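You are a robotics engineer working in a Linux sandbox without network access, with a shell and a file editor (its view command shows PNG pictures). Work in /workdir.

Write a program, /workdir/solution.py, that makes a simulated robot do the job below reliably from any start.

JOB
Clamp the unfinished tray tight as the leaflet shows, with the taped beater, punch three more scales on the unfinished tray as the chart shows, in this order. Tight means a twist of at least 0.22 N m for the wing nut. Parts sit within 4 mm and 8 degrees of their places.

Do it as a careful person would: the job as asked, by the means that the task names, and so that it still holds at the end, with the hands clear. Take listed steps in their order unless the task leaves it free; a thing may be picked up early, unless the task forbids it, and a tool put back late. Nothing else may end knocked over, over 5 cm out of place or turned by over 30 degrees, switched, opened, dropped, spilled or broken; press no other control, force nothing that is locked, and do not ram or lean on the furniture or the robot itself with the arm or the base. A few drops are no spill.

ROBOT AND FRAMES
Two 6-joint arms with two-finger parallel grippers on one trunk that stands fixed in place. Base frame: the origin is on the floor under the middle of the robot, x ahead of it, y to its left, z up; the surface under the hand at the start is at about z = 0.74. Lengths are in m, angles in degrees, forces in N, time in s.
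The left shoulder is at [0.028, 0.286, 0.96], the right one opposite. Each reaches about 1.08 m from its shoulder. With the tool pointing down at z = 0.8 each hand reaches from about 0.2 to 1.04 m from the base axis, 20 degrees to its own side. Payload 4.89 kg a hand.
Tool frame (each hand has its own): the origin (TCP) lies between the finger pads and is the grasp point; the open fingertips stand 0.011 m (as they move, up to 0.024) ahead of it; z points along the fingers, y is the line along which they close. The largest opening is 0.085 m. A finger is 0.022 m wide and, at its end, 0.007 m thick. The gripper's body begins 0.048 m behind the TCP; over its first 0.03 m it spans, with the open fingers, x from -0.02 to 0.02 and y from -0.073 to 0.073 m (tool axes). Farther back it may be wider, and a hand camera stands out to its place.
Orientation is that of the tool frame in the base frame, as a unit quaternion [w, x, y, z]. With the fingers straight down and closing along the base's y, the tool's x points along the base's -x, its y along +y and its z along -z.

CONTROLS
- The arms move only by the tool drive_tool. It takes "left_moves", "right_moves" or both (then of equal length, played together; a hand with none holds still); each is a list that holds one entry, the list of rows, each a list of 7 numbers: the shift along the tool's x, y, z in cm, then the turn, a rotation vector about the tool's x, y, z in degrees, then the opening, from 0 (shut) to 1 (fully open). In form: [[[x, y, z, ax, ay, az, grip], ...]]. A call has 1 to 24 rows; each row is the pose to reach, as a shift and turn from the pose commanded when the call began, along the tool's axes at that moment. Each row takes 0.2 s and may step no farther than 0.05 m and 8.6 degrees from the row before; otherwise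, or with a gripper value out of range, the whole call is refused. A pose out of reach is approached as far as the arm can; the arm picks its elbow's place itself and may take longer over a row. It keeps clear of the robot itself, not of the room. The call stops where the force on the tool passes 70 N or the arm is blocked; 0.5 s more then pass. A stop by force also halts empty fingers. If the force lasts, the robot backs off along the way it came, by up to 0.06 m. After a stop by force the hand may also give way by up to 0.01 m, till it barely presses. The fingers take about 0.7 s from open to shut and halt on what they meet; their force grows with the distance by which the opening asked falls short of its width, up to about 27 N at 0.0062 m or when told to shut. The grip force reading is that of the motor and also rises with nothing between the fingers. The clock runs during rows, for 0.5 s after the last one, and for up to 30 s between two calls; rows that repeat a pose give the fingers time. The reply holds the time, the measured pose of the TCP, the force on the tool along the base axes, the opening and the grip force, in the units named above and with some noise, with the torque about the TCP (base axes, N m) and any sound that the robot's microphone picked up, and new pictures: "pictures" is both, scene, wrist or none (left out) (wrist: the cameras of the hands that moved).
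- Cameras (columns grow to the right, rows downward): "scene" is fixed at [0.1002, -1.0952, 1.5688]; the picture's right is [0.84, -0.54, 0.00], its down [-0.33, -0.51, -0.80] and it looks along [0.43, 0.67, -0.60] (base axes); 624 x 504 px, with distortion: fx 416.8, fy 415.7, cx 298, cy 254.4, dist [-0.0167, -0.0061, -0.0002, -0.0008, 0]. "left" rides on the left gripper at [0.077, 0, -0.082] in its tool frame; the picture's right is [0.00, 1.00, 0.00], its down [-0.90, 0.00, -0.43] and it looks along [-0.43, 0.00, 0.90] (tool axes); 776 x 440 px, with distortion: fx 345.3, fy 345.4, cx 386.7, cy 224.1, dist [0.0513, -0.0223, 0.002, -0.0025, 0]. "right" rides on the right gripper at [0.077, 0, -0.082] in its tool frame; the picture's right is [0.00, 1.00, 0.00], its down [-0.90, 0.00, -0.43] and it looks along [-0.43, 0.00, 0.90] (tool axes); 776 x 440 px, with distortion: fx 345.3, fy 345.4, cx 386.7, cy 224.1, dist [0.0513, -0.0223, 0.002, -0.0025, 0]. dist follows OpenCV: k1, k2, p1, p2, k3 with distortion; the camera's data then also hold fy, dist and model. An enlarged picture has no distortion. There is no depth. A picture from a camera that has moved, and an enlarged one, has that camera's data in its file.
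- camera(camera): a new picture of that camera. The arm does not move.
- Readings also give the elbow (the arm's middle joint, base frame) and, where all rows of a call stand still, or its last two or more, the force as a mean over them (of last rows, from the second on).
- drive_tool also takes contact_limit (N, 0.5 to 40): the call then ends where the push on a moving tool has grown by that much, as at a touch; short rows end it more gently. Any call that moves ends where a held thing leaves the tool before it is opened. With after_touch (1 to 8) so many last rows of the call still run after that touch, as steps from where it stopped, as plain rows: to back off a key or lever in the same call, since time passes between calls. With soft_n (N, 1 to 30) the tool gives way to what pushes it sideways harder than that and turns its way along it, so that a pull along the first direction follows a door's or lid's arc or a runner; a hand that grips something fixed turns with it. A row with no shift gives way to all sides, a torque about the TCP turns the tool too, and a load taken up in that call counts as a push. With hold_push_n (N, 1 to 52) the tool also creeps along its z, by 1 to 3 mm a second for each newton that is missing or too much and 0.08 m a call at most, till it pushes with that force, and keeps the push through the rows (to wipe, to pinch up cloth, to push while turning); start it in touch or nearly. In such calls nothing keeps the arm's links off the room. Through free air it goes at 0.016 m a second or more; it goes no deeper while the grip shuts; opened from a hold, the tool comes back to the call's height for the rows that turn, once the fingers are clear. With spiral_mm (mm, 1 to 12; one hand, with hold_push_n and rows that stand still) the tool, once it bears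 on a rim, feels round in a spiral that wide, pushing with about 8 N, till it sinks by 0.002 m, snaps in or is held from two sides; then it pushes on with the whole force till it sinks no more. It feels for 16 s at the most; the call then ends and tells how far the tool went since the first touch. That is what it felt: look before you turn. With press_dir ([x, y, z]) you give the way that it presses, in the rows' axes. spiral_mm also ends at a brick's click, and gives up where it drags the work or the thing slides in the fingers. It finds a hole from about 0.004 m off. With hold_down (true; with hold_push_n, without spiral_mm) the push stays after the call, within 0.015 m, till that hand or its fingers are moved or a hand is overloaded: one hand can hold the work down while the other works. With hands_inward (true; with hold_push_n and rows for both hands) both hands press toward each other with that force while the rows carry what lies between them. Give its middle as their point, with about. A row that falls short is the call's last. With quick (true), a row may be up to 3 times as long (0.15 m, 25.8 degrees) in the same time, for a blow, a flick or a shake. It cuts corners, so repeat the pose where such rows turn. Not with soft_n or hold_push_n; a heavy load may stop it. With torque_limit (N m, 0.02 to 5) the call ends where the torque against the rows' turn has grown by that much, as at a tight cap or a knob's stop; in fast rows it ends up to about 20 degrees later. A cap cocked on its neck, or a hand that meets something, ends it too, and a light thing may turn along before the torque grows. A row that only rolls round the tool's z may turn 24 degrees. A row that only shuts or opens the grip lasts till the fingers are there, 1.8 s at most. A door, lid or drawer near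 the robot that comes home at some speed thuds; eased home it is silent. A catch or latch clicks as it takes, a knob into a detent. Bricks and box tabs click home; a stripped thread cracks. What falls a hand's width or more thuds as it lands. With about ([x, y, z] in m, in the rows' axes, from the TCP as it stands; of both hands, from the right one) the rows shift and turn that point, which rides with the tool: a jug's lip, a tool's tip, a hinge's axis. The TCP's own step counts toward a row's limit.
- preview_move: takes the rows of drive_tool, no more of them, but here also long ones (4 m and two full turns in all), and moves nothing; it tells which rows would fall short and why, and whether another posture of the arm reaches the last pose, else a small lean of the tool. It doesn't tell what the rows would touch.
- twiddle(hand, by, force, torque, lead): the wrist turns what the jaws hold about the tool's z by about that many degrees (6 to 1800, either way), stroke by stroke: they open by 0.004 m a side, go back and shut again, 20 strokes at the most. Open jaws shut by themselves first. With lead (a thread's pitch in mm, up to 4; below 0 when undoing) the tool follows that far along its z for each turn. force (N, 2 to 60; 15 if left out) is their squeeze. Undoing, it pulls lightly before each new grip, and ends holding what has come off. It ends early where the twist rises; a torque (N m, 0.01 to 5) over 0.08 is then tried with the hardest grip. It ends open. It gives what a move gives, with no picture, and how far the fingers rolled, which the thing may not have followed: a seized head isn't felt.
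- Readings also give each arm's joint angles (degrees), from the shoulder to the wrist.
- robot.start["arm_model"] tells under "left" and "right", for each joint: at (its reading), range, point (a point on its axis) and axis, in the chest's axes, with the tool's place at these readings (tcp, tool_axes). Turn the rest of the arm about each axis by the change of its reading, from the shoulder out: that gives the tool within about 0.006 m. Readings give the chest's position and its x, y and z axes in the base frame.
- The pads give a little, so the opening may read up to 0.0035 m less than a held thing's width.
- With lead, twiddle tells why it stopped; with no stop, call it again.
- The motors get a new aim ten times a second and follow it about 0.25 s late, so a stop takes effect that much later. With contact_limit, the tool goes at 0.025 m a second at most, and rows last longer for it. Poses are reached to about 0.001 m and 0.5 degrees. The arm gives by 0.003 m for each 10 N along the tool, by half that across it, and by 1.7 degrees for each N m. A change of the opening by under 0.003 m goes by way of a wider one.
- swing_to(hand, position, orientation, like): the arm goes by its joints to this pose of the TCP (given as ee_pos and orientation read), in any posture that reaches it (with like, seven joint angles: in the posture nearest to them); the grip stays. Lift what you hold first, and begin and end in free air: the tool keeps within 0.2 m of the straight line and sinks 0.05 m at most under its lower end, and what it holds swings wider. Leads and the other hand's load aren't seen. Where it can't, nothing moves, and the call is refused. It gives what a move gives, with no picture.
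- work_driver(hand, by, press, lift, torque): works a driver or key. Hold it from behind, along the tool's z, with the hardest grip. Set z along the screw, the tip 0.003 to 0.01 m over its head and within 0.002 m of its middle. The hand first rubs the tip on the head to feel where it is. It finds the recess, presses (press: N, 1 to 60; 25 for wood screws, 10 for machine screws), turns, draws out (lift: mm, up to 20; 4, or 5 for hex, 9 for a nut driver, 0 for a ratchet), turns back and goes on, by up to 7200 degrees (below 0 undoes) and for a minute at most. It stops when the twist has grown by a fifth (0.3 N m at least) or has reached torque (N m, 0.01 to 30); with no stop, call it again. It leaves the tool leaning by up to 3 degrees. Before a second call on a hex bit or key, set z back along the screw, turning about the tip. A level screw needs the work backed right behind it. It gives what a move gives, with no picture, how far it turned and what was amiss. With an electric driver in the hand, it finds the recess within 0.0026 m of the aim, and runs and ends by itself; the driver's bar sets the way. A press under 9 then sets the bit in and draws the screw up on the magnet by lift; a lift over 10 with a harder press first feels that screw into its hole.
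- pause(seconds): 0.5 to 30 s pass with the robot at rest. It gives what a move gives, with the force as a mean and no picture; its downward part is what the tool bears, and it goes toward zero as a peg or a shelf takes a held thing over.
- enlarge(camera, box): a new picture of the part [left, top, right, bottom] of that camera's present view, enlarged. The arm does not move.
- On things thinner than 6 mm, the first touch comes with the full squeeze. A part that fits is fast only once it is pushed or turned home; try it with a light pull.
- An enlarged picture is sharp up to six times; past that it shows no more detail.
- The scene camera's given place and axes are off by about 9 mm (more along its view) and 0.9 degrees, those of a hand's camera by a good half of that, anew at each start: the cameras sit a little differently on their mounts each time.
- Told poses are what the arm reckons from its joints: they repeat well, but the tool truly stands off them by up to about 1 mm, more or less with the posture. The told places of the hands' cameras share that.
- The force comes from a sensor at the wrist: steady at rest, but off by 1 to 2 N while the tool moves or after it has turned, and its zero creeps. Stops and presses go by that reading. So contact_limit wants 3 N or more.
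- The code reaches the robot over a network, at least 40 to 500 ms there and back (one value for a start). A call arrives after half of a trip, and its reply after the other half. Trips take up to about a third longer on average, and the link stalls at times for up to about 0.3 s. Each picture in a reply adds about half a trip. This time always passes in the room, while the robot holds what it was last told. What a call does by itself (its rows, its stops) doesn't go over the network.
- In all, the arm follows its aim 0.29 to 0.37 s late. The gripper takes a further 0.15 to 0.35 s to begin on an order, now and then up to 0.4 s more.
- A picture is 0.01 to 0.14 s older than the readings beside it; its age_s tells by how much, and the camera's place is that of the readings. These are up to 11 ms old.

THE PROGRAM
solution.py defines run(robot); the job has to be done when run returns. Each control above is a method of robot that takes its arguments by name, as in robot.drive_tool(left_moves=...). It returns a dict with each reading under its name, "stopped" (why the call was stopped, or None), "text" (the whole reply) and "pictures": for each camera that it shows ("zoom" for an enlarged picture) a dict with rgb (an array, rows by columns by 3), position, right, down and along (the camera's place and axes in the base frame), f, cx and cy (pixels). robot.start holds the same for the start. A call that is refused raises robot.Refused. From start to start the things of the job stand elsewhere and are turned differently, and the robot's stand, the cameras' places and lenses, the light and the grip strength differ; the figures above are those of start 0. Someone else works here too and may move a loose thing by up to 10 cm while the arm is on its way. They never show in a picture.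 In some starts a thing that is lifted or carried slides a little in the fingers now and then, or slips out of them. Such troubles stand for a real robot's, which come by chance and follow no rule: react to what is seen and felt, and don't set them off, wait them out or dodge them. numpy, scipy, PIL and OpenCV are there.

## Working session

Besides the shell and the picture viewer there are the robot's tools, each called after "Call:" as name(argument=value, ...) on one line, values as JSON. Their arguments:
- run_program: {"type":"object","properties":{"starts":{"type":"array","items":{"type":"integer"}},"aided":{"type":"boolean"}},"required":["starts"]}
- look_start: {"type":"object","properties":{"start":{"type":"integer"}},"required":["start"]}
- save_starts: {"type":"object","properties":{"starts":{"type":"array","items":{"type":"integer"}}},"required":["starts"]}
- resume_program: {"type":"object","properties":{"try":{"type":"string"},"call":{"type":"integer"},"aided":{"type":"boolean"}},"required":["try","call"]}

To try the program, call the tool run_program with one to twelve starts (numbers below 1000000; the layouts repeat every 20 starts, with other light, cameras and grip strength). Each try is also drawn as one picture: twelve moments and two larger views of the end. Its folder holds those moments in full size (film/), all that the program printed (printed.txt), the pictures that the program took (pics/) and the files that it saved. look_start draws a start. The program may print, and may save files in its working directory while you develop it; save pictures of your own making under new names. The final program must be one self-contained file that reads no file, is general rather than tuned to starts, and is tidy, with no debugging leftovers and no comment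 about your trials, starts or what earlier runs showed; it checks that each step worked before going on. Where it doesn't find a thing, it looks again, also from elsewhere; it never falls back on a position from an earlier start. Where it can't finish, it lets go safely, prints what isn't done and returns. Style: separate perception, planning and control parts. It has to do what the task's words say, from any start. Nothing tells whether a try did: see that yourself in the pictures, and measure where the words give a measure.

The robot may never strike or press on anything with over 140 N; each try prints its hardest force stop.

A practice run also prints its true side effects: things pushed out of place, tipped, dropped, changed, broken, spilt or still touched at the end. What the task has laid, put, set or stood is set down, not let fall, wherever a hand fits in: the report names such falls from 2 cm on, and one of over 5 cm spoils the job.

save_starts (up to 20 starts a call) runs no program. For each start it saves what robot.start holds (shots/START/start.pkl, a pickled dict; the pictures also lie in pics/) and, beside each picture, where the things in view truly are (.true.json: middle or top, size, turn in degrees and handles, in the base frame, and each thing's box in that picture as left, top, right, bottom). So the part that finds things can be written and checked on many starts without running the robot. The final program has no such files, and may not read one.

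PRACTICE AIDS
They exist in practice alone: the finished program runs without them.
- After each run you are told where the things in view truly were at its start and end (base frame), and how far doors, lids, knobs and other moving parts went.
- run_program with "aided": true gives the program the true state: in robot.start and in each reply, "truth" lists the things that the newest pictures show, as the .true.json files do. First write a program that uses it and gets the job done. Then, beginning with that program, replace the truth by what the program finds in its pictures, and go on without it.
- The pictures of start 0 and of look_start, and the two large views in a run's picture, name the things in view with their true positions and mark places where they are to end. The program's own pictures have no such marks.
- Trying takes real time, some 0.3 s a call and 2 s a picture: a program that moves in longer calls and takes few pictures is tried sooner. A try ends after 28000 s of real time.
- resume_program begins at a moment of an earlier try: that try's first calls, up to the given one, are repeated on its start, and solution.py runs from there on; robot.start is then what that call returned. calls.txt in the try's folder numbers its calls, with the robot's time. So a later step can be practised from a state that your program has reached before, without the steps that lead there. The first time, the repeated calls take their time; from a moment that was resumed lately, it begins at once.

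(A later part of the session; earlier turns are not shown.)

```bash
cd /workdir; cat src/d3_punch.py src/d0_hand.py
```

```text
# ---- Punching the scales ---------------------------------------------------------------

ROWS = (1, 2, 3)
PUNCH_GRASP = Grasp(hand_pose(0.060 * Z, 0, 55) @ shift(0, 0, -0.012), 0.0122, 0.034)
FREE_SIDE = -45
STRIKING_SPOT, BUTT_SPOT = 0.08, -0.12
SWING = np.array([0.294, 0.147, 0, 0.147]) - 0.082
FIRST_BLOWS, MOST_BLOWS = 3, 9


def beater_over(slot, spot):
    """The level beater, across the left hand and a little away from it, with this spot on the punch."""
    return slot @ turn(Z, 90) @ shift(-spot, -0.006, PUNCH_LENGTH)


def lookout(slot):
    """Where the right hand's camera sees the punch past the beater, between the left hand's fingers."""
    return slot @ hand_pose((0.115, 0.06, 0.153), 90)


class Punching:
    """The chart's steps. The left hand stands the punch on the tray, the right one swings the beater."""

    def __init__(self, worker):
        self.worker, self.bench, self.left, self.right = worker, worker.bench, worker.left, worker.right
        self.tray, self.punch, self.beater = map(self.bench.one, ("tray", "punch", "beater"))
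        self.waiting = self.bench.board @ hand_pose((0.03, -0.45, 0.10), -20)
        self.first_holds, self.blows = {}, 0

    def take_beater(self):
        hand, beater = self.right, self.beater
        for _ in range(3):
            if beater.lost:
                self.worker.search(hand, beater)
            if not beater.handled:
                beater.home = beater.pose
            plan = plan_transfer(self.worker.scene(hand), hand.arm, beater, [self.waiting @ DOWN])
            if plan:
                self.worker.take(hand, beater, plan[0])
                self.first_holds[hand] = hand.hold
                return self.worker.travel(hand, self.waiting)
            self.worker.lay_aside(beater, [self.bench])
        raise Trouble("the beater cannot be taken by its middle")

    def lay_beater(self, spots):
        hand = self.right
        grasp = Grasp(inverse(hand.hold), hand.width, hand.width + 0.010)
        for spot in spots + aside_goals([self.bench], self.beater, True):
            if lane_room(self.worker.scene(hand), hand.arm, grasp, spot, self.beater) > 0.002:
                return self.worker.put(hand, spot, grasp.opening)
        raise Trouble("there is no room to lay the beater down")

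    def lay_beater_back(self):
        self.lay_beater(spots_near(self.bench, self.beater, self.beater.home))

    def twist_punch(self, yaw):
        """Turn the punch in its block, pinched at its head, till its round side faces this way."""
        hand, change = self.left, wrap(yaw - yaw_of(self.punch.pose))
        if abs(change) > 8:
            flat = 45 * round((-30 - change / 2 - yaw_of(self.punch.pose)) / 45)
            self.worker.seize(hand, self.punch, Grasp(hand_pose(0.098 * Z, flat), 0.011, 0.03))
            hand.move(hand.pose @ turn(Z, -change))
            self.worker.release(hand, 0.03)

    def take_punch(self):
        """Take the punch with its round side away from the hand; if it faces another way, turn it again."""
        hand = self.left
        for _ in range(4):
            self.twist_punch(FREE_SIDE)
            self.worker.take(hand, self.punch, PUNCH_GRASP)
            views = []
            for lift in (0.055, 0.045):
                hand.move(raised(hand.pose, lift), step=0.012)
                views.insert(0, self.worker.look_at_load(hand))
            spin = read_spin(self.punch.pose, views)
            self.first_holds[hand] = inverse(PUNCH_GRASP.pose) @ turn(Z, spin)
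            hand.hold = hand.hold @ turn(Z, spin)
            if not spin:
                return
            self.stand_punch_back()
        raise Trouble("the punch does not come to face the right way")

    def check_punch_grip(self):
        if not is_near(inverse(self.left.hold), inverse(self.first_holds[self.left]), 0.010, 12):
            raise Trouble("the punch has slid in the fingers")

    def stand_punch_back(self):
        self.check_punch_grip()
        yaw = FREE_SIDE + yaw_of(PUNCH_GRASP.pose @ self.left.hold)
        self.worker.put(self.left, self.punch.home @ turn(Z, yaw), PUNCH_GRASP.opening)

    def house_punch(self):
        """One try at having the punch stand in its block, wherever it has got to."""
        home = self.punch.home
        if self.punch.lost:
            self.worker.inspect(self.right, self.punch, home @ turn(Z, FREE_SIDE))
        return self.worker.bring(self.punch, any_yaw(home, 45), 0.005, 30, (self.left, self.right))

    def take_tools(self):
        if not self.left.load:
            self.worker.persist(self.house_punch)
        if not self.right.load:
            self.take_beater()
        if not self.left.load:
            self.take_punch()

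    def put_tools_down(self):
        """Put both tools back; failing that, set them down where there is room."""
        if self.left.load and self.right.load:
            with contextlib.suppress(Trouble):
                self.worker.travel(self.right, self.waiting)
        for hand, put_back in ((self.left, self.stand_punch_back), (self.right, self.lay_beater_back)):
            with contextlib.suppress(Trouble):
                if hand.load:
                    put_back()
            self.worker.free_hands((hand,))

    def punch_stands(self, slot, distance):
        """Look past the beater whether the punch stands upright and this near to a slot."""
        hand = self.right
        if not is_near(hand.pose, lookout(slot), 0.005, 2):
            hand.move(lookout(slot))
        view = hand.view(place_of(slot) + 0.045 * Z, 0.05)
        view.hide(self.beater.pose, [self.beater.skin], 0.002)
        tie_to_tray(view, self.tray.pose)
        score, pose = locate_punch(self.punch.pose, view, slot)
        if score < 0.35:
            raise Trouble("the punch is not where the fingers should hold it")
        self.punch.pose, self.left.hold = pose, inverse(self.left.pose) @ pose
        self.check_punch_grip()
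        return is_near(pose, slot, distance, 3)

    def stand_punch(self, slot):
        """Stand the punch upright on a slot, lightly pressed on, and see that it is truly there."""
        hand = self.left
        for height in (0.014, 0.004, 0.004, 0.004, 0.004):
            standing = slot @ inverse(hand.hold)
            hand.move(raised(hand.pose, 0.004), raised(standing, height), step=0.012)
            hand.settle()
            if not hand.follow([raised(standing, z) for z in np.arange(height, -0.008, -0.0011)], contact_limit=3.0):
                raise Trouble("the punch does not meet the tray")
            hand.follow([raised(hand.pose, -0.001)])
            if self.punch_stands(slot, 0.0007):
                return
        raise Trouble("the punch does not come to stand on its place")

    def press_beater(self, slot, spot):
        """Level the beater between the fingers by easing this spot of it onto the punch."""
        hand = self.right
        press = beater_over(slot, spot) @ inverse(self.first_holds[hand])
        above = raised(press, 0.12)
        hand.move(raised(hand.pose, above[2, 3] - hand.pose[2, 3]), above, press, press, raised(press, 0.04))

    def grip_is_good(self):
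        """Whether the beater still lies level, and deep enough between the fingers, to take a blow."""
        hand = self.right
        self.worker.look_at_load(hand)
        first, now = inverse(self.first_holds[hand]), inverse(hand.hold)
        return is_near(first, now, 0.02, 14) and now[2, 3] - first[2, 3] < 0.008

    def renew_grip(self, slot):
        """Lay the beater down and take it anew, if it has slid."""
        if not self.grip_is_good():
            self.lay_beater([])
            self.take_beater()
            self.worker.travel(self.right, lookout(slot))
            if not self.grip_is_good():
                raise Trouble("the beater slides in the fingers")

    def strike(self, slot):
        """One blow. It knocks the beater's head up between the fingers, so its butt is pressed back after."""
        hand = self.right
        contact = beater_over(slot, STRIKING_SPOT) @ inverse(hand.hold)
        swing = [raised(contact, height) @ turn(Y, -150 * height) for height in SWING]
        hand.move(raised(hand.pose, 0.03), swing[0])
        hand.settle()
        self.left.check_load()
        if hand.follow(swing[1:], quick=True):
            raise Trouble("the blow was stopped")
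        self.blows += 1
        self.left.check_load()
        self.press_beater(slot, BUTT_SPOT)
        hand.move(lookout(slot))

    def is_cut(self, slot, neighbour):
        """Lift the punch and look whether the cut is as wide as that of the finished scale beside it.

        A reflection in the tray can hide the cuts, so it may take a look from another side.
        """
        hand = self.left
        for aside in (0, 0.035, -0.035):
            hand.move(slot @ shift(0, aside, 0.03) @ inverse(hand.hold), step=0.015)
            view = hand.view((place_of(slot) + place_of(neighbour)) / 2, 0.014)
            tie_to_tray(view, self.tray.pose)
            if cut_width(view, slot) > 0.72 * max(cut_width(view, neighbour), 0.00075):
                return True
        return False

    def cut_scale(self, slot, neighbour):
        """Strike a few blows and look; again if the cut is faint."""
        self.take_tools()
        self.worker.travel(self.left, raised(slot, 0.04) @ inverse(self.left.hold))
        self.worker.look_at_load(self.left)
        self.check_punch_grip()
        self.worker.travel(self.right, lookout(slot))
        while self.blows < FIRST_BLOWS or not self.is_cut(slot, neighbour):
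            if self.blows >= MOST_BLOWS:
                print("A cut still looks faint after many blows.")
                break
            for blow in range(max(FIRST_BLOWS - self.blows, 2)):
                self.renew_grip(slot)
                if blow == 0 or not self.punch_stands(slot, 0.001):
                    self.stand_punch(slot)
                self.strike(slot)
        return True

    def punch_scale(self, row):
        """Add a scale at the clockwise end of a row."""
        last, self.blows = FIELD_SPANS[row][0], 0
        slots = [self.tray.pose @ slot_pose(row, index) for index in (last - 1, last)]
        self.worker.persist(self.cut_scale, *slots, recover=self.put_tools_down)

    def tools_are_home(self):
        if not self.house_punch():
            return False
        self.twist_punch(yaw_of(self.punch.home))
        return self.worker.bring(self.beater, spots_near(self.bench, self.beater, self.beater.home), 0.012, 10)

    def put_tools_back(self):
        self.put_tools_down()
        self.worker.persist(self.tools_are_home)


# ======================================================================================
# Control
# ======================================================================================


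class Trouble(Exception):
    """A step did not go as it should; it may be tried again."""


class Hand:
    """One arm, with its gripper and its camera."""

    def __init__(self, robot, side, readings):
        self.robot, self.side, self.readings = robot, side, readings
        self.arm = Arm(side, robot.start)
        self.opening = FULL_OPENING
        self.mount = self.wood = None
        self.load = self.hold = self.held_width = None

    def reading(self, name):
        return np.array(self.readings[f"{self.side}_{name}"], float)

    @property
    def pose(self):
        pose = shift(self.reading("ee_pos"))
        pose[:3, :3] = Rotation.from_quat(np.roll(self.reading("orientation"), -1)).as_matrix()
        return pose

    @property
    def width(self):
        return float(self.reading("width"))

    def drive(self, changes, openings=None, **options):
        """One call through these changes of the present pose. Tells whether something stopped it."""
        rows = [[float(value) for value in (*100 * place_of(change), *turn_of(change), opening / FULL_OPENING)]
                for change, opening in zip(changes, openings or itertools.repeat(self.opening))]
        try:
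            self.readings.update(self.robot.drive_tool(**{f"{self.side}_moves": [rows]}, **options))
        except self.robot.Refused as refusal:
            raise Trouble(f"a move was refused: {refusal}") from refusal
        if self.load:
            self.check_load()
        return bool(self.readings["stopped"])

    def check_load(self):
        thing = self.load
        thing.pose = self.pose @ self.hold
        if "left the tool" in (self.readings["stopped"] or ""):
            self.readings.update(self.robot.pause(seconds=1.0), stopped="slip")
        if self.width < 0.0012:
            self.forget_load(lost=True)
            raise Trouble(f"the {thing.kind} slipped out of the fingers")
        if self.width < self.held_width - 0.005:
            self.held_width = self.width
            raise Trouble(f"the {thing.kind} has turned in the fingers")

    def follow(self, poses, **options):
        for first in range(0, len(poses), 22):
            if first and not is_near(self.pose, poses[first - 1], 0.012, 4):
                raise Trouble(f"the {self.side} hand fell short on its way")
            here = inverse(self.pose)
            if self.drive([here @ pose for pose in poses[first:first + 22]], **options):
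                return True
        return False

    def move(self, *way, step=0.04):
        """Go through free air by these way points."""
        centre = place_of(self.hold) if self.load else 0 * Z
        step = min(step, 0.03) if self.load else step
        poses = []
        for start, goal in zip((self.pose, *way), way):
            poses += self.arm.glide(start, goal, step, centre)
        if self.follow(poses + [way[-1]]):
            raise Trouble(f"the {self.side} hand was stopped on its way")
        if not is_near(self.pose, way[-1], 0.01, 4):
            raise Trouble(f"the {self.side} hand fell short of its goal")

    def touch(self, goal, force=5.0, step=0.0025):
        """Feel the way to the goal. Tells whether the tool met something."""
        return self.follow(self.arm.glide(self.pose, goal, step) + [goal], contact_limit=force)

    def settle(self):
        self.drive([np.eye(4)])

    def grip(self, opening):
        self.opening = opening
        self.settle()

    def take_load(self, thing, hold):
        self.load, self.hold, self.held_width = thing, hold, self.width
        thing.held = thing.handled = True

    def forget_load(self, lost=False):
        self.load.held, self.load.lost, self.load = False, lost, None

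    def view(self, point=None, radius=None):
        """A picture from this hand's camera: all of it, or enlarged to this radius round a point."""
        if point is None:
            picture = self.robot.camera(camera=self.side)["pictures"][self.side]
        else:
            whole = self.robot.start["pictures"][self.side]
            size = np.array(whole["rgb"].shape[1::-1])
            x, y, depth = moved(inverse(self.pose @ CAMERA @ self.mount), point)
            half = size * np.clip(whole["f"] * radius / depth / size[1], 1 / 12, 1 / 2)
            middle = np.clip(whole["f"] * np.array([x, y]) / depth + (whole["cx"], whole["cy"]), half, size - half)
            corners = [int(value) for value in (*middle - half, *middle + half)]
            picture = self.robot.enlarge(camera=self.side, box=corners)["pictures"]["zoom"]
        return View(picture, self.reading("ee_pos"), self.width, self.mount, self.wood)
```

```bash
cd /workdir; cat src/b4_bench.py src/b5_read.py src/b3_find.py
```

```text
# ---- What is known of the bench -------------------------------------------------------

BULKS = {"pad": (PAD_OUTER, PAD_OUTER, PAD_TOP), "tray": (TRAY_RADIUS, TRAY_RADIUS, TRAY_TOP),
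         "strap": (*STRAP_HALF, STRAP_TOP), "nut": (NUT_SPAN / 2, 0.0105, NUT_TOP),
         "beater": (*BEATER_HALF, BEATER_TOP), "punch": (SLEEVE_RADIUS, SLEEVE_RADIUS, PUNCH_LENGTH)}
CARD_HEIGHT = 0.28


def lattice(spans, counts):
    return box(*[np.linspace(*span, count) for span, count in zip(spans, counts)])


def as_balls(points):
    return np.c_[points, np.zeros(len(points))]


def moved_balls(pose, balls):
    return np.c_[moved(pose, balls[:, :3]), balls[:, 3]]


def is_standing(kind, pose):
    return kind == "punch" and tilt_of(pose) < 30


class Thing:
    """A loose thing: where it was at first, and where it was last seen."""

    def __init__(self, kind, pose):
        self.kind, self.home, self.pose = kind, pose, pose
        self.held = self.handled = self.lost = False
        half_x, half_y, height = BULKS[kind]
        if kind in ROUND:
            self.skin = lathe(*itertools.product(np.linspace(0.02, half_x, 8), (0, height)), count=40)
        else:
            self.skin = lattice(((-half_x, half_x), (-half_y, half_y), (0, height)), (15, 3, 5))

    def middle(self):
        return moved(self.pose, BULKS[self.kind][2] / 2 * Z)


class Bench:
    """What is known of the bench: the table, the board with its fittings, the loose things, the wall."""

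    def __init__(self, board, grid, top):
        self.board, self.grid = board, grid
        self.studs = [board @ shift(0, side * STUD_Y, STUD_TOP) for side in (1, -1)]
        self.block = None
        self.things = []
        self.other_arm = np.zeros((0, 4))
        self.inland = cv2.distanceTransform(np.pad(top, 1).astype(np.uint8), cv2.DIST_L2, 5)[1:-1, 1:-1]
        self.fronts = np.full(len(top), grid.xy[0, -1, 0])

    def all(self, kind):
        return [thing for thing in self.things if thing.kind == kind]

    def one(self, kind):
        return self.all(kind)[0]

    def after(self, changes):
        """The bench as it will be once these things are at other poses (None: in the hand)."""
        future = copy.copy(self)
        future.things = [thing for thing in self.things if thing not in changes]
        future.things += [Thing(thing.kind, pose) for thing, pose in changes.items() if pose is not None]
        return future

    def with_arm(self, balls):
        """The bench with the other arm over it."""
        crowded = copy.copy(self)
        crowded.other_arm = balls
        return crowded

    def from_edge(self, points):
        """How far these points are inside the table's edge."""
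        return map_coordinates(self.inland.T, self.grid.cells(np.atleast_2d(points)).T, order=1) * self.grid.cell

    def note_tall_things(self, hidden):
        """Behind the board, whatever hides the table and is not a known thing is a card or the wall."""
        points = self.grid.points(TABLE + 0.005).reshape(-1, 3)
        unknown = (self.gaps(points) > 0.03) & (points[:, 0] > self.board[0, 3] + 0.2)
        tall = cv2.morphologyEx((hidden & unknown.reshape(hidden.shape)).astype(np.uint8),
                                cv2.MORPH_OPEN, np.ones((5, 5)))
        on_table = self.inland.max(1) * self.grid.cell > 0.04
        fronts = np.where(tall > 0, self.grid.xy[..., 0], self.fronts[:, None]).min(1)
        wall = np.percentile(fronts[on_table], 60)
        self.fronts = minimum_filter1d(np.where(on_table, np.minimum(fronts, wall), wall), 9)

    def front(self, y):
        return np.interp(y, self.grid.xy[:, 0, 1], self.fronts)

    def blocks(self, without=()):
        """All that stands on the table: (pose, half length, half width, height, form)."""
        blocks = [(self.board, *BOARD_HALF, BOARD_TOP, "box")]
        blocks += [(self.board @ turn(Z, angle) @ shift(0.102, 0, 0), 0.008, 0.008, BOARD_TOP + 0.016, "box")
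                   for angle in (45, 135, 225, 315)]
        for side in (1, -1):
            blocks += [(self.board @ shift(0, side * STUD_Y, 0), 0.008, 0.008, STUD_TOP, "post"),
                       (self.board @ shift(0, side * HEEL_Y, 0), 0.019, 0.011, HEEL_TOP, "box")]
        if self.block is not None:
            blocks.append((self.block, BLOCK_HALF, BLOCK_HALF, BLOCK_TOP, "box"))
        return blocks + [(thing.pose, *BULKS[thing.kind], thing.kind)
                         for thing in self.things if not thing.held and thing not in without]

    def gaps(self, points, without=(), height_gain=1.0):
        """Each point's distance from the nearest thing on the table, below zero inside one."""
        least = np.full(len(points), np.inf)
        for pose, half_x, half_y, top, form in self.blocks(without):
            x, y, z = ((points - pose[:3, 3]) @ pose[:3, :3]).T
            sides, bottom = (abs(x) - half_x, abs(y) - half_y), 0.0
            if form in ("post", "pad", "tray"):
                radius = np.hypot(x, y)
                sides = radius - half_x, (PAD_INNER if form == "pad" else -1.0) - radius
                if form == "tray":
                    top = tray_height(radius + 0.006)
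                    bottom = tray_height(radius) - tray_height(0)
            beyond = np.array([*sides, np.maximum(z - top, bottom - z) * height_gain])
            outside = np.sqrt((np.maximum(beyond, 0) ** 2).sum(0))
            least = np.minimum(least, outside + np.minimum(beyond.max(0), 0))
        return least

    def room(self, balls, without=()):
        """The least room round these balls. Heights are sure, so room under a point counts fourfold."""
        (x, y, z), radii = balls[:, :3].T, balls[:, 3]
        gain = np.where(radii > 0, 1.0, 4.0)
        card = np.maximum(self.front(y) - x, z - TABLE - CARD_HEIGHT)
        arm = (cdist(balls[:, :3], self.other_arm[:, :3]) - self.other_arm[:, 3]).min(1, initial=np.inf)
        rooms = [(z - TABLE) * gain, card, self.fronts.max() - x, arm, self.gaps(balls[:, :3], without, gain)]
        return float((np.min(rooms, 0) - radii).min())

    def vacant(self, points, without=()):
        """Which of these points are over the table and in no known thing."""
        flat = [thing for thing in self.things if thing.kind in ROUND or thing.lost]
        return ((points[:, 2] > self.ground(points[:, :2], without)) & (self.from_edge(points) > 0)
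                & (self.gaps(points, (*flat, *without)) > 0) & (points[:, 0] < self.front(points[:, 1])))

    def ground(self, xy, without=()):
        """The height of what a thing would lie on at these places."""
        points = np.concatenate([xy, np.zeros_like(xy[..., :1])], -1)
        on_board = (abs(moved(inverse(self.board), points)[..., :2]) < BOARD_HALF).all(-1)
        heights = TABLE + BOARD_TOP * on_board
        for thing in self.things:
            if thing.kind in ROUND and not thing.held and thing not in without:
                radius = np.linalg.norm(xy - thing.pose[:2, 3], axis=-1)
                inner, top = (0, tray_height(radius)) if thing.kind == "tray" else (PAD_INNER, PAD_TOP)
                covered = (radius >= inner) & (radius < BULKS[thing.kind][0])
                heights = np.maximum(heights, covered * (thing.pose[2, 3] + top))
        return heights


# ---- Reading the bench ----------------------------------------------------------------

COUNTS = {"tray": 1, "pad": 1, "beater": 1, "strap": 2, "nut": 2}
COARSE, FINE = (0.012, 0.006, 0.003), (0.0015, 0.001)


def best(fits):
    """The best of these pairs of a score and a pose."""
    return max(fits, key=lambda entry: entry[0])


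def candidates(bench, thing, views, region):
    """Where in this region a thing may lie: on the table, on the board, or on a round thing."""
    feet = ring(0.06, 0, 6)[:, :2] if thing.kind in ROUND else [0]

    def ground(xy):
        return np.max([bench.ground(xy + foot, (thing,)) for foot in feet], 0)

    found = find(thing.kind, views, region, ground, lambda points: bench.vacant(points, (thing,)))
    return [entry for entry in found if entry[0] > 0.12]


def read_bench(views):
    """The bench as the survey shows it. A thing that does not show is marked as lost."""
    boards, punches = find("board", views), find("standing punch", views)
    if not boards or not punches or boards[0][0] < 0.35:
        return None
    board, grid = boards[0][1], Grid(*BENCH, 0.005)
    top, hidden = map_table(views, grid)
    bench = Bench(shift(place_of(board)) @ turn(Z, wrap(yaw_of(board), 180)), grid, top)
    block = shift(punches[0][1][:2, 3], TABLE) @ turn(Z, yaw_of(bench.board))
    bench.block = fit(SHAPES["block"], block, best_views(views, "block", block), (0.005, 0.003, *FINE))
    bench.things.append(Thing("punch", raised(bench.block, HOLE_FLOOR)))
    for kind, count in COUNTS.items():
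        if kind == "strap":
            bench.note_tall_things(hidden)
        least = 0.15 if kind == "tray" else 0.3
        poses = [pose for score, pose in find(kind, views, vacant=bench.vacant) if score > least]
        for k in range(count):
            thing = Thing(kind, poses[k] if k < len(poses) else board)
            thing.lost = k >= len(poses)
            if kind == "tray":
                thing.pose = fit_tray(thing.pose, best_views(views, kind, thing.pose, 3))[1]
            bench.things.append(thing)
    return bench


def locate_studs(studs, sightings, mount, far=0.47):
    """The studs' places, and the mount turned about a far point so that the near views agree too."""
    terms, offsets = [], []
    for k, (stud, views) in enumerate(zip(studs, sightings)):
        for view in views:
            seen = fit(SHAPES["stud"], stud, [view], (0.003, 0.0015, 0.0008), np.array([0.003, 0.003, 0, 0, 0, 0]))
            terms.append(np.c_[np.eye(2, 4, 2 * k), view.tool[:2, :2]])
            offsets.append((seen - stud)[:2, 3])
    *errors, bias = np.linalg.lstsq(np.vstack(terms), np.hstack(offsets), rcond=None)[0].reshape(3, 2)
    nudge = np.cross(Z, bias @ CAMERA[:2, :3]) / (far - sightings[0][0].depth(place_of(studs[0])))
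    return ([shift(error, 0) @ stud for error, stud in zip(errors, studs)],
            mount @ screw(np.r_[far * Z, nudge]) @ shift(-far * Z))


def sleeve_shows(pose, view):
    """How clearly the sleeve of a punch that stands in its hole shows there, however it leans."""
    facing = shift(place_of(pose)) @ turn(Z, bearing(place_of(view.pose) - place_of(pose)))
    sleeve = moved(facing, box((0.006,), (-0.003, 0, 0.003), (0.044, 0.052, 0.060)))
    return float(sample(view.colour("orange"), view.project(sleeve + ring(0.001, 0, 6)[:, None])).mean(1).max())


def refit(kind, pose, views, freedom=LEVEL):
    """A thing's exact pose near the believed one, and how well it fits there."""
    if kind == "tray":
        return fit_tray(pose, views, freedom)
    if is_standing(kind, pose):
        return min(sleeve_shows(pose, view) for view in views), pose
    pose = fit(SHAPES[kind], pose, views, COARSE + FINE, freedom * NO_SPIN if kind in ROUND else freedom)
    if kind == "punch":
        pose = pose @ turn(Z, bearing(-pose[2, :3]))
    shapes = (kind, "tape") if kind == "beater" else (kind,)
    return np.mean([likeness(SHAPES[shape], pose, views) for shape in shapes]), pose


def recheck(kind, pose, view):
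    """The same from a hand that is about to grasp. One that leans far sees too flatly to measure anew."""
    if kind == "tray":
        return 1.6 * settle_tray(pose, [view])[0], pose
    score, seen = refit(kind, pose, [view])
    return score, pose if tilt_of(view.tool) < 135 and is_near(seen, pose, 0.005, 10) else seen


def examine(bench, thing, guess, views):
    """From close views, how a thing lies at a guessed place: level in one of its ways, or leaning."""
    middle, size = middle_of(thing.kind, guess)[:2], max(BULKS[thing.kind]) + 0.04
    if not views:
        return 0.0, guess
    starts = [guess] + [pose for _, pose in candidates(bench, thing, views, (middle - size, middle + size))[:1]]
    level = best(refit(thing.kind, start, views) for start in starts)
    if is_standing(thing.kind, level[1]):
        return level
    leaning = refit(thing.kind, fit(SHAPES[thing.kind], level[1], views, (size / 5, size / 8), FREE), views, FREE)
    return leaning if leaning[0] > level[0] + 0.03 and not is_near(level[1], leaning[1], 0.002, 3) else level


def refit_held(kind, pose, view):
    """A held thing's pose. It can slide along the pads and turn between them; a wide one also sags."""
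    if kind == "beater":
        return locate_beater(pose, view)
    if kind == "punch":
        seen = locate_held_punch(pose, view)
        return None if seen is None else pose @ shift(Z * place_of(inverse(pose) @ seen))
    shape = SHAPES[kind]
    sag = np.array([0, 0, 0, 0.05 * (kind == "pad"), 0, 0])
    slid = fit(shape, pose, [view], COARSE + FINE, BETWEEN_PADS + sag, view.tool)
    kept = fit(shape, pose, [view], FINE, np.array([0.001, 0.001, 0, 0, 0, 0]))
    return slid if likeness(shape, slid, [view]) > likeness(shape, kept, [view]) + 0.05 else kept


def wing_pose(pose, view):
    """The pose of a nut on its stud, however its wings stand, and how well it fits."""
    spin = np.array([0.001, 0.001, 0, 0, 0, 0.5])
    return best(refit("nut", pose @ turn(Z, yaw), [view], spin) for yaw in range(0, 180, 30))


# ---- Finding things -------------------------------------------------------------------

NO_SPIN = np.array([1, 1, 1, 1, 1, 0])


def colour_map(views, colour, points):
    """The mean of a colour at the grid's points, over the views that show each."""
    total, count = 0.0, 0.0
    for view in views:
        pixels = view.project(points)
        clear = sample(view.clear, pixels)
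        total, count = total + clear * sample(view.colour(colour), pixels), count + clear
    return total / np.maximum(count, 1)


def outline_kernel(solids, cell):
    """A filter that answers to colour just inside the solids' outline from above, and none outside."""
    half = int(max(np.abs(corners[:, :2]).max() for corners in solids) / cell) + 6
    body = np.zeros((2 * half + 1,) * 2, np.float32)
    for corners in solids:
        fill_hull(body, corners[:, :2] / cell + half, 1)
    disc = cv2.getStructuringElement(cv2.MORPH_ELLIPSE, (7, 7))
    inner, outer = body - cv2.erode(body, disc), cv2.dilate(body, disc) - body
    return inner / inner.sum() - outer / outer.sum()


def guesses(kind, views, region, ground, vacant):
    """Rough poses, each way that the thing can lie, at which its main colour has the right outline."""
    grid, shape = Grid(*region, 0.002), SHAPES[kind]
    colour, heights = shape.solids[0][1], ground(grid.xy)
    for rest in RESTS.get(kind, [UPRIGHT]):
        solids = [moved(rest, corners) for corners, cue in shape.solids if cue == colour]
        middle = np.vstack(solids).mean(0)
        evidence = colour_map(views, colour, grid.points(heights + middle[2]))
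        size = np.linalg.norm(np.vstack(solids) - middle, axis=1).max()
        yaws = [0] if kind in ROUND else np.arange(0, 180, 0.35 / size)
        answers = np.array([cv2.filter2D(evidence, -1, outline_kernel(
            [moved(turn(Z, yaw), corners - middle) for corners in solids], grid.cell),
            borderType=cv2.BORDER_CONSTANT) for yaw in yaws])
        peaks = answers.max(0)
        peaks[peaks > 0.06] *= vacant(grid.points(heights + middle[2])[peaks > 0.06])
        enough = max(0.061, 0.4 * peaks.max())
        for _ in range(8):
            _, peak, _, (column, row) = cv2.minMaxLoc(peaks)
            if peak < enough:
                break
            cv2.circle(peaks, (column, row), 14, 0, -1)
            yaw = yaws[answers[:, row, column].argmax()]
            place = shift(grid.xy[row, column], heights[row, column])
            yield [place @ turn(Z, yaw + extra) @ shift(-middle[:2], 0) @ rest
                   for extra in ([0] if kind in ROUND else range(0, 360, 45))]


def best_views(views, kind, pose, count=6):
    """The views that show the most of a thing, the most steeply."""
    points = moved(pose, np.vstack([corners for corners, _ in SHAPES[kind].solids]))
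    merits = [view.shows(points) * unit(place_of(view.pose) - place_of(pose))[2] for view in views]
    return [views[k] for k in np.argsort(merits)[::-1][:count] if merits[k] >= 0.5 * max(merits)]


def flat_ground(xy):
    return np.full(xy.shape[:-1], TABLE)


def find(kind, views, region=BENCH, ground=flat_ground, vacant=lambda points: True):
    """All places where such a thing may rest level on the ground: (likeness, pose), the best first."""
    shape, found = SHAPES[kind], []
    for poses in guesses(kind, views, region, ground, vacant):
        chosen = best_views(views, kind, poses[0])
        fitted = [fit(shape, pose, chosen[:3], (0.012, 0.006, 0.003)) for pose in poses]
        found += [(likeness(shape, pose, chosen), pose) for pose in fitted]
    kept = []
    for score, pose in sorted(found, key=lambda entry: -entry[0]):
        if all(level_gap(middle_of(kind, pose), middle_of(kind, other)) > 0.024 for _, other in kept):
            kept.append((score, pose))
    return kept


def middle_of(kind, pose):
    corners = np.vstack([corners for corners, _ in SHAPES[kind].solids])
    return moved(pose, (corners.min(0) + corners.max(0)) / 2)


def line_map(view, point):
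    """Thin bright lines, such as the chased ones near this point, from 0 to 1."""
    width = max(0.0005 / view.pixel_size(point), 0.8)
    level = np.log(view.rgb.mean(2) + 25)
    return np.clip(25 * (blur(level, width) - blur(level, 2.2 * width)), 0, 1) * view.clear


def field_scores(pose, views, turns):
    """How well the field of scales lies on bright lines, with the tray turned by each of these angles."""
    points = np.array([moved(pose @ turn(Z, angle), np.vstack(FIELD)) for angle in turns])
    hits, seen = 0.0, 30.0
    for view in views:
        pixels = view.project(points)
        hits = hits + sample(line_map(view, place_of(pose)), pixels).sum(1)
        seen = seen + sample(view.clear, pixels).sum(1)
    return hits / seen


def settle_tray(pose, views, freedom=LEVEL):
    """From a pose that is nearly right: how clearly the field of scales fits, and the pose where it does."""
    pose = fit(SHAPES["chasing"], pose, views, (0.0015, 0.001), freedom)
    score, *beside = field_scores(pose, views, (0, -3, -2, 2, 3))
    return float((score - np.mean(beside)) / (np.mean(beside) + 0.15)), pose


def fit_tray(pose, views, freedom=LEVEL, turn_range=180):
    """The same from a rough pose: by the rim first, then by the rings, then by the field."""
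    pose = fit(SHAPES["tray"], pose, views, (0.012, 0.006, 0.004, 0.003), freedom * NO_SPIN)
    pose = fit(SHAPES["rings"], pose, views, (0.0015,), LEVEL * NO_SPIN)
    turns = np.arange(-turn_range, turn_range, 0.5)
    return settle_tray(pose @ turn(Z, turns[field_scores(pose, views, turns).argmax()]), views, freedom)


def map_table(views, grid):
    """Where the table top is, and where something that is not wood hides it in every view."""
    wood, seen = np.zeros((2, *grid.xy.shape[:2]), bool)
    for view in views:
        pixels = view.project(grid.points(TABLE))
        clear = sample(view.clear, pixels) > 0.99
        wood |= clear & (sample(blur(view.colour("wood"), 1.5), pixels) > 0.6)
        seen |= clear
    mostly = blur(colour_map(views, "wood", grid.points(TABLE)), 1.0) > 0.7
    mostly = cv2.morphologyEx(mostly.astype(np.uint8), cv2.MORPH_OPEN, np.ones((5, 5)))
    top = np.zeros(wood.shape, np.uint8)
    fill_hull(top, max(cv2.findContours(mostly, cv2.RETR_EXTERNAL, cv2.CHAIN_APPROX_SIMPLE)[0],
                       key=cv2.contourArea)[:, 0], 1)
    return top > 0, seen & ~wood
```

```bash
cd /workdir; cat src/b1_fit.py src/b2_shapes.py; sed -n 1,201p src/b0_view.py
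```

```text
# ---- Fitting a shape's outline to pictures --------------------------------------------

LEVEL = np.array([0.02, 0.02, 0, 0, 0, 0.5])
BETWEEN_PADS = np.array([0.01, 0.001, 0.01, 0, 0.2, 0])
FREE = np.array([0.02, 0.02, 0.02, 0.3, 0.3, 0.5])


class Shape:
    """What a thing looks like: convex solids of a colour each, and curves ("edge" or bright "line").

    Of a shiny bar only the upper face shows its own colour; its sides mirror what it lies on.
    """

    def __init__(self, solids=(), curves=(), spacing=0.002, shiny_bar=False):
        self.solids, self.spacing, self.shiny_bar = solids, spacing, shiny_bar
        self.curves = {}
        for cue in {cue for _, cue in curves}:
            lines = [line for line, its_cue in curves if its_cue == cue]
            self.curves[cue] = (np.vstack(lines), unit(np.vstack([np.gradient(p, axis=0) for p in lines])))

    def outline(self, pose, view, with_curves=True):
        """The outline as seen: a list of (cue, points in the thing's frame, normals in the picture)."""
        parts, hulls = [], []
        for corners, cue in self.solids:
            if self.shiny_bar:
                corners = corners[corners @ unit(pose[2, :3] ** 9) > (corners @ unit(pose[2, :3] ** 9)).mean()]
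            pixels = view.project(moved(pose, corners))
            order = cv2.convexHull(pixels.astype(np.float32), returnPoints=False)[:, 0]
            loop = np.r_[order, order[0]]
            sides = np.diff(pixels[loop], axis=0)
            normals = unit(sides[:, ::-1] * [1, -1])
            lengths = np.r_[0, np.cumsum(np.linalg.norm(np.diff(corners[loop], axis=0), axis=1))]
            marks = np.arange(self.spacing / 2, lengths[-1], self.spacing)
            points = np.stack([np.interp(marks, lengths, axis) for axis in corners[loop].T], 1)
            parts.append((cue, points, normals[np.searchsorted(lengths, marks) - 1]))
            hulls.append((normals, (normals * pixels[order]).sum(1)))
        for cue, (points, tangents) in self.curves.items() if with_curves else ():
            along = view.project(moved(pose, points + 1e-4 * tangents)) - view.project(moved(pose, points))
            parts.append((cue, points, unit(along[:, ::-1] * [1, -1])))
        seen = []
        for k, (cue, points, normals) in enumerate(parts):
            placed = moved(pose, points)
            pixels = view.project(placed)
            keep = (sample(view.clear, pixels[None])[0] > 0.99) & (view.depth(placed) > 0.02)
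            for j, (planes, offsets) in enumerate(hulls):
                if j != k and k < len(hulls) and (j < k or parts[j][0] == cue):
                    keep &= (pixels @ planes.T - offsets).max(1) > 1.5
            if keep.any():
                seen.append((cue, points[keep], normals[keep]))
        return seen


def across(view, image, pixels, normals, offsets):
    """An image's values along the outline's normals, averaged over a short stretch of the outline."""
    places = pixels[:, None] + offsets[..., None] * normals[:, None]
    along = normals[:, None, ::-1] * [1.2, -1.2]
    values = sum(sample(image, places + k * along) for k in (-1, 0, 1)) / 3
    return values, sample(view.clear, places) > 0.99


def cue_strength(view, cue, pixels, normals, offsets, width):
    """How strongly the cue shows at each offset along each normal; width is its blur, in offsets."""
    def smooth(rows, sigma):
        return cv2.GaussianBlur(rows, (int(3 * sigma) * 2 + 3, 1), sigma, borderType=cv2.BORDER_REPLICATE)

    values, clear = across(view, view.colour(cue) if cue in COLOURS else view.rgb, pixels, normals, offsets)
    if cue == "line":
        level = np.log(values.mean(2) + 25)
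        strength = 12 * (smooth(level, width) - smooth(level, 2.2 * width))
    elif cue == "edge":
        level = np.log(smooth(values, width) + 30)
        slope = np.gradient(level - 0.6 * level.mean(2, keepdims=True), axis=1)
        strength = 12 * width * np.linalg.norm(slope, axis=2)
    else:
        strength = -3 * width * np.gradient(smooth(values, width), axis=1)
    strength = np.maximum(strength, 0) * (smooth(clear.astype(np.float32), 2 * width) > 0.98)
    return strength / (strength.max(1, keepdims=True) + 0.25)


def fit_once(shape, pose, views, reach, freedom, pivot, fine):
    """Move the pose so that its outline falls on what the pictures show within reach of it."""
    steps = np.linspace(-1.25, 1.25, 51)
    nudges = [pivot @ screw(1e-4 * row) @ inverse(pivot) @ pose for row in np.diag(freedom)]
    slopes, strengths = [], []
    for view in views:
        for cue, points, normals in shape.outline(pose, view, fine):
            placed = moved(pose, points)
            pixels = view.project(placed)
            span = np.maximum(reach * view.focal[0] / view.depth(placed), 3.0)[:, None]
            width = max(1.0, 16 / span.mean())
            cue = "edge" if fine and cue in COLOURS else cue
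            strengths.append(cue_strength(view, cue, pixels, normals, span * steps, width) ** 3)
            drift = [((view.project(moved(nudge, points)) - pixels) * normals).sum(1) for nudge in nudges]
            slopes.append(np.stack(drift, 1) / span * 1e4)
    if not slopes:
        return pose
    slopes, strengths, change = np.vstack(slopes), np.vstack(strengths), np.zeros(6)
    for window in np.geomspace(0.7, 0.15, 9):
        weights = strengths * np.exp(-0.5 * ((steps - (slopes @ change)[:, None]) / window) ** 2)
        aims = weights @ steps / (weights.sum(1) + 1e-9)
        weighted = slopes.T * weights.max(1)
        change = np.linalg.solve(weighted @ slopes + 4 * window ** 2 * np.eye(6), weighted @ aims)
    return pivot @ screw(change * freedom) @ inverse(pivot) @ pose


def fit(shape, pose, views, reaches, freedom=LEVEL, pivot=None):
    """Fit in passes of falling reach: by colour first, by sharp edges and curves at the end.

    freedom gives how far the pose may be off along and about the pivot's axes.
    """
    for reach in reaches:
        about = shift(place_of(pose)) if pivot is None else pivot
        pose = fit_once(shape, pose, views, reach, freedom, about, fine=reach < 0.0026)
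    return pose


def likeness(shape, pose, views):
    """How much of the shape's outline shows as a border of its colour, from 0 to 1."""
    borders = [np.zeros(12)]
    for view in views:
        step = max(0.0015 / view.pixel_size(place_of(pose)), 1.6)
        for cue, points, normals in shape.outline(pose, view, with_curves=False):
            if cue in COLOURS:
                pixels = view.project(moved(pose, points))
                values, clear = across(view, view.colour(cue), pixels, normals, np.array([[-step, step]]))
                borders.append((values[:, 0] - values[:, 1])[clear.all(1)])
    return float(np.concatenate(borders).mean())


# ---- What the things look like --------------------------------------------------------


def lathe(*profile, count=24):
    return np.vstack([ring(radius, z, count) for radius, z in profile])


def nut_wing(side):
    edge = [(7, 15), (10, 5.3), (18.8, 8.5), (20.5, 10.8), (23, 22), (22, 25), (19.9, 26.5), (13.9, 26.5),
            (11.6, 25)]
    return np.array([(side * x, y, z) for x, z in edge for y in (-2.8, 2.8)]) / 1000


def beater_length(*sections):
    """A length of the beater, from its cross-sections (x, half width, half height)."""
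    corners = [(1, 0.62), (0.78, 1)]
    return np.array([(x, sy * a * half_y, BEATER_TOP / 2 + sz * b * half_z) for x, half_y, half_z in sections
                     for a, b in corners for sy in (-1, 1) for sz in (-1, 1)])


STOPS = [moved(turn(Z, angle), box((0.094, 0.110), (-0.008, 0.008), (BOARD_TOP, BOARD_TOP + 0.016)))
         for angle in (45, 135, 225, 315)]
BOLTS = [place + lathe((0.0075, 0), (0.007, 0.001))
         for place in box((-0.0853, 0.0853), (-0.1908, 0.1908), (BOARD_TOP,))]
TAPE = beater_length((-0.132, 0.0238, 0.0153), (-0.040, 0.0238, 0.0153))
RINGS = [on_tray(ring(radius, 0, 60)) for radius in (0.066, 0.070, 0.074, 0.078, 0.1426, 0.1452, 0.1478)]
FIELD = [scale_arc(slot_pose(row, index), 7)
         for row, (first, last) in enumerate(FIELD_SPANS) for index in range(first, last + 1)]

SHAPES = {
    "board": Shape([(stop, "brass") for stop in STOPS] + [(bolt, "steel") for bolt in BOLTS]),
    "stud": Shape([(lathe((0.004, -0.034), (0.004, -0.0008), (0.0032, 0)), "steel")], spacing=0.0007),
    "block": Shape([(box(*[(-BLOCK_HALF, BLOCK_HALF)] * 2, (BLOCK_TOP,)), "edge")]),
    "pad": Shape([(lathe((PAD_OUTER, 0), (PAD_OUTER, 0.0125), (0.090, PAD_TOP), count=72), "red")],
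                 [(ring(PAD_INNER, PAD_TOP, 48), "edge")], spacing=0.005),
    "tray": Shape([(lathe((TRAY_RADIUS, 0.0405), (0.1595, TRAY_TOP), count=120), "brass")], spacing=0.006),
    "rings": Shape(curves=[(line, "line") for line in RINGS]),
    "chasing": Shape(curves=[(line, "line") for line in RINGS + FIELD]),
    "strap": Shape([(box(*[(-half, half) for half in STRAP_HALF], (0, STRAP_TOP)), "steel")],
                   [(ring(0.005, STRAP_TOP, 32), "edge")], shiny_bar=True),
    "nut": Shape([(lathe((0.0105, 0), (0.0105, 0.0015), (0.0077, 0.0152)), "brass"),
                  (nut_wing(1), "brass"), (nut_wing(-1), "brass")], spacing=0.0012),
    "tape": Shape([(TAPE, "blue")]),
    "beater": Shape([(TAPE, "blue"),
                     (beater_length((-0.179, 0.008, 0.007), (-0.173, 0.017, 0.012), (-0.158, 0.0225, 0.0145),
                                    (0.145, 0.0235, 0.015), (0.171, 0.017, 0.012), (0.179, 0.008, 0.007)),
                      "dull")], spacing=0.004),
    "punch": Shape([(lathe((0.0058, 0.025), (0.0068, 0.027), (SLEEVE_RADIUS, 0.065), (0.0058, 0.0685)), "orange"),
                    (lathe((0.0055, 0.0685), (0.0055, 0.093)), "black")], spacing=0.001),
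    "standing punch": Shape([(lathe((SLEEVE_RADIUS, 0.037), (SLEEVE_RADIUS, 0.060)), "orange")],
                            spacing=0.001),
}

UPRIGHT = np.eye(4)
RESTS = {
    "strap": [UPRIGHT, shift(0, STRAP_TOP / 2, STRAP_HALF[1]) @ turn(X, 90)],
    "nut": [UPRIGHT, shift(0, 0.012, 0.0105) @ turn(X, 108)],
    "beater": [UPRIGHT, shift(0, BEATER_TOP / 2, BEATER_HALF[1]) @ turn(X, 90)],
    "punch": [shift(0, 0, SLEEVE_RADIUS) @ turn(Y, 90)],
    "standing punch": [shift(0, 0, HOLE_FLOOR)],
}
ROUND = ("pad", "tray", "standing punch")


# ======================================================================================
# Perception
# ======================================================================================


def blur(image, sigma):
    return cv2.GaussianBlur(image, (0, 0), sigma)


def sample(image, pixels):
    """The image's values at a 2-D array of pixel places; zero outside the picture."""
    pixels = np.clip(pixels, -100, 5000).astype(np.float32)
    return cv2.remap(image, pixels[..., 0], pixels[..., 1], cv2.INTER_LINEAR)


def fill_hull(image, pixels, value):
    corners = np.round(np.clip(pixels, -4000, 4000) * 16).astype(np.int32)
    cv2.fillConvexPoly(image, cv2.convexHull(corners), value, shift=4)


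def ramp(value, start, end):
    return np.clip((value - start) / (end - start), 0, 1)


COLOURS = {
    "brass": lambda red, yellow, light: ramp(yellow, 0.10, 0.45) * ramp(red, 0.48, 0.36),
    "red": lambda red, yellow, light: ramp(red, 0.12, 0.28) * ramp(yellow, 0.65, 0.40),
    "orange": lambda red, yellow, light: ramp(light * red, 18, 40) * ramp(yellow.clip(max=0.9) - 1.7 * red, 0.4, 0.2),
    "steel": lambda red, yellow, light: ramp(red + yellow, -0.13, -0.35) * ramp(red + yellow, -1.1, -0.8),
    "dull": lambda red, yellow, light: ramp(red + yellow, -0.06, -0.20),
    "blue": lambda red, yellow, light: ramp(red + yellow, -0.68, -1.00),
    "wood": lambda red, yellow, light: ramp(np.hypot(red, 0.6 * yellow), 0.14, 0.09),
    "black": lambda red, yellow, light: ramp(light, 130, 50),
}


class View:
    """A hand camera's picture, and the place from which it was taken."""

    def __init__(self, picture, tool_place, opening, mount=None, wood=None):
        self.rgb = np.asarray(picture["rgb"], np.float32)
        self.focal = np.array([picture["f"], picture.get("fy", picture["f"])])
        self.middle = np.array([picture["cx"], picture["cy"]])
        self.distortion = np.array(picture.get("dist", np.zeros(5)), float)
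        axes = Rotation.from_matrix(np.c_[picture["right"], picture["down"], picture["along"]])
        self.tool = shift(tool_place)
        self.tool[:3, :3] = axes.as_matrix() @ CAMERA[:3, :3].T
        self.opening, self.wood = opening, wood
        self.maps = {}
        self.set_mount(mount)

    def set_mount(self, mount):
        """Take in how the camera sits (None while that is unknown) and mask the fingers."""
        self.pose = self.tool @ CAMERA @ (np.eye(4) if mount is None else mount)
        self.clear = np.ones(self.rgb.shape[:2], np.float32)
        self.hide(self.tool, finger_solids(self.opening), 0.006 if mount is None else 0.0007)

    def hide(self, pose, solids, margin):
        """Mask what these convex solids cover."""
        for corners in solids:
            grown = (corners[:, None] + box(*[(-margin, margin)] * 3)).reshape(-1, 3)
            fill_hull(self.clear, self.project(moved(pose, grown)), 0)

    def depth(self, points):
        return (np.asarray(points) - self.pose[:3, 3]) @ self.pose[:3, 2]

    def project(self, points):
        local = (np.asarray(points, float) - self.pose[:3, 3]) @ self.pose[:3, :3]
        depth = np.maximum(local[..., 2], 0.004)
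        x, y = local[..., 0] / depth, local[..., 1] / depth
        k1, k2, p1, p2 = self.distortion[:4]
        r2 = np.minimum(x * x + y * y, 2.0)
        gain = 1 + k1 * r2 + k2 * r2 * r2 + 2 * p1 * np.clip(y, -2, 2) + 2 * p2 * np.clip(x, -2, 2)
        return np.stack([x * gain + p2 * r2, y * gain + p1 * r2], -1) * self.focal + self.middle

    def rays(self, pixels):
        """The directions of these pixels, in the camera's axes."""
        flat = ((np.asarray(pixels, float) - self.middle) / self.focal).reshape(-1, 1, 2)
        flat = cv2.undistortPoints(flat, np.eye(3), self.distortion).reshape(-1, 2)
        return np.c_[flat, np.ones(len(flat))]

    def on_level(self, pixels, z):
        return meet_level(self.pose, self.rays(pixels), z)

    def shows(self, points):
        """The share of these points that is in the picture and not behind a finger."""
        return float(sample(self.clear, self.project(np.atleast_2d(points))[None]).mean())

    def pixel_size(self, point):
        return max(float(self.depth(point)), 0.02) / self.focal[0]

    def tint(self):
        """Red over green and green over blue, as logarithms: colour without brightness."""
        level = np.log(blur(self.rgb, 0.9) + 4)
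        return level[..., :2] - level[..., 1:]

    def colour(self, name):
        """How much each pixel is of the named colour, from 0 to 1, judged against the table's wood."""
        if name not in self.maps:
            red, yellow = (self.tint() - self.wood).astype(np.float32).transpose(2, 0, 1)
            self.maps[name] = COLOURS[name](red, yellow, blur(self.rgb[..., 0], 0.9))
        return self.maps[name]


def meet_level(camera, rays, z):
    rays = rays @ camera[:3, :3].T
    return camera[:3, 3] + rays * ((z - camera[2, 3]) / np.minimum(rays[:, 2], -1e-3))[:, None]


class Grid:
    """A map of a level patch: rows go along y, columns along x."""

    def __init__(self, low, high, cell):
        self.low, self.cell = np.array(low[:2], float), cell
        self.xy = np.stack(np.meshgrid(np.arange(low[0], high[0], cell), np.arange(low[1], high[1], cell)), -1)

    def points(self, z):
        return np.dstack([self.xy, np.broadcast_to(z, self.xy.shape[:2])])

    def places(self, cells, z):
        cells = np.atleast_2d(cells)
        return np.c_[self.low + cells * self.cell, np.full(len(cells), z)]

    def cells(self, points):
        return (np.asarray(points)[..., :2] - self.low) / self.cell


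BENCH = (0.16, -1.04), (1.12, 0.40)


# ---- How the cameras sit on their mounts ----------------------------------------------


def table_grain(view, grid):
    """The picture laid onto the table top, its grain brought out, and where it can be trusted."""
    pixels = view.project(grid.points(TABLE))
    grey = np.log(sample(view.rgb.mean(2), pixels) + 10)
    grain = blur(grey, 1.0) - blur(grey, 6.0)
    grain /= np.sqrt(blur(grain * grain, 10.0)) + 0.005
    trusted = cv2.erode((sample(view.clear, pixels) > 0.99).astype(np.uint8), np.ones((31, 31)))
    return np.clip(128 + 35 * grain, 0, 255).astype(np.uint8), trusted


def match_grain(first, second):
    """Pairs of cells at which two pictures of the table show the same spot."""
    spots = cv2.goodFeaturesToTrack(first[0], 200, 0.001, 18, mask=first[1] & second[1], blockSize=11)
    if spots is None:
        return np.zeros((0, 2, 2))
    found = cv2.calcOpticalFlowPyrLK(first[0], second[0], spots, None, winSize=(25, 25), maxLevel=3)[0]
    pairs = np.concatenate([spots, found], 1)
    pairs = pairs[np.linalg.norm(pairs[:, 0] - pairs[:, 1], axis=1) < 45]
    patches = [[cv2.getRectSubPix(image[0], (25, 25), (float(x), float(y)))
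                for image, (x, y) in zip((first, second), pair)] for pair in pairs]
    likeness = np.array([cv2.matchTemplate(*two, cv2.TM_CCOEFF_NORMED)[0, 0] for two in patches])
    return pairs[likeness > 0.8]


def wood_tint(views):
    """The table's colour to one camera: the commonest of the warm colours that it sees."""
    tints = np.vstack([view.tint()[view.clear > 0][::7] for view in views])
    warmth = tints.sum(1)
    tints = tints[warmth > np.percentile(warmth, 93) - 0.2]
    counts, reds, yellows = np.histogram2d(*tints.T, bins=np.arange(-0.2, 1.2, 0.01))
    i, j = np.unravel_index(blur(counts, 2.0).argmax(), counts.shape)
    return np.array([reds[i], yellows[j]]) + 0.005


def calibrate(views_by_side):
    """Each camera's offset on its mount: the one with which all views agree on the table's grain."""
    sides = list(views_by_side)
    views = [(sides.index(side), view) for side in sides for view in views_by_side[side]]
    grid = Grid(*BENCH, 0.0013)
    offsets = np.zeros(6 * len(sides))

    def gaps(offsets):
        mounts = [screw(six) for six in offsets.reshape(-1, 6)]
        cameras = [view.tool @ CAMERA @ mounts[k] for k, view in views]
        return np.vstack([meet_level(cameras[i], a, TABLE) - meet_level(cameras[j], b, TABLE)
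                          for i, j, a, b in matches])[:, :2]

    def softened(offsets, scale):
        gap = gaps(offsets) / scale
        return (gap / np.sqrt(1 + (gap ** 2).sum(1, keepdims=True))).ravel()

    for scales in ((0.010, 0.003, 0.001), (0.002, 0.0005)):
        grains = [table_grain(view, grid) for _, view in views]
        matches = []
        for i, j in itertools.combinations(range(len(views)), 2):
            pairs = match_grain(grains[i], grains[j])
            if len(pairs) > 3:
                both = zip((views[i][1], views[j][1]), pairs.transpose(1, 0, 2))
                matches.append((i, j, *(v.rays(v.project(grid.places(cells, TABLE))) for v, cells in both)))
        for scale in scales:
            offsets = least_squares(softened, offsets, args=(scale,), x_scale=0.001, max_nfev=30).x
        mounts = [screw(six) for six in offsets.reshape(-1, 6)]
        for k, view in views:
            view.set_mount(mounts[k])
    agreeing = int((np.linalg.norm(gaps(offsets), axis=1) < 0.001).sum())
    return dict(zip(sides, mounts)), agreeing
```

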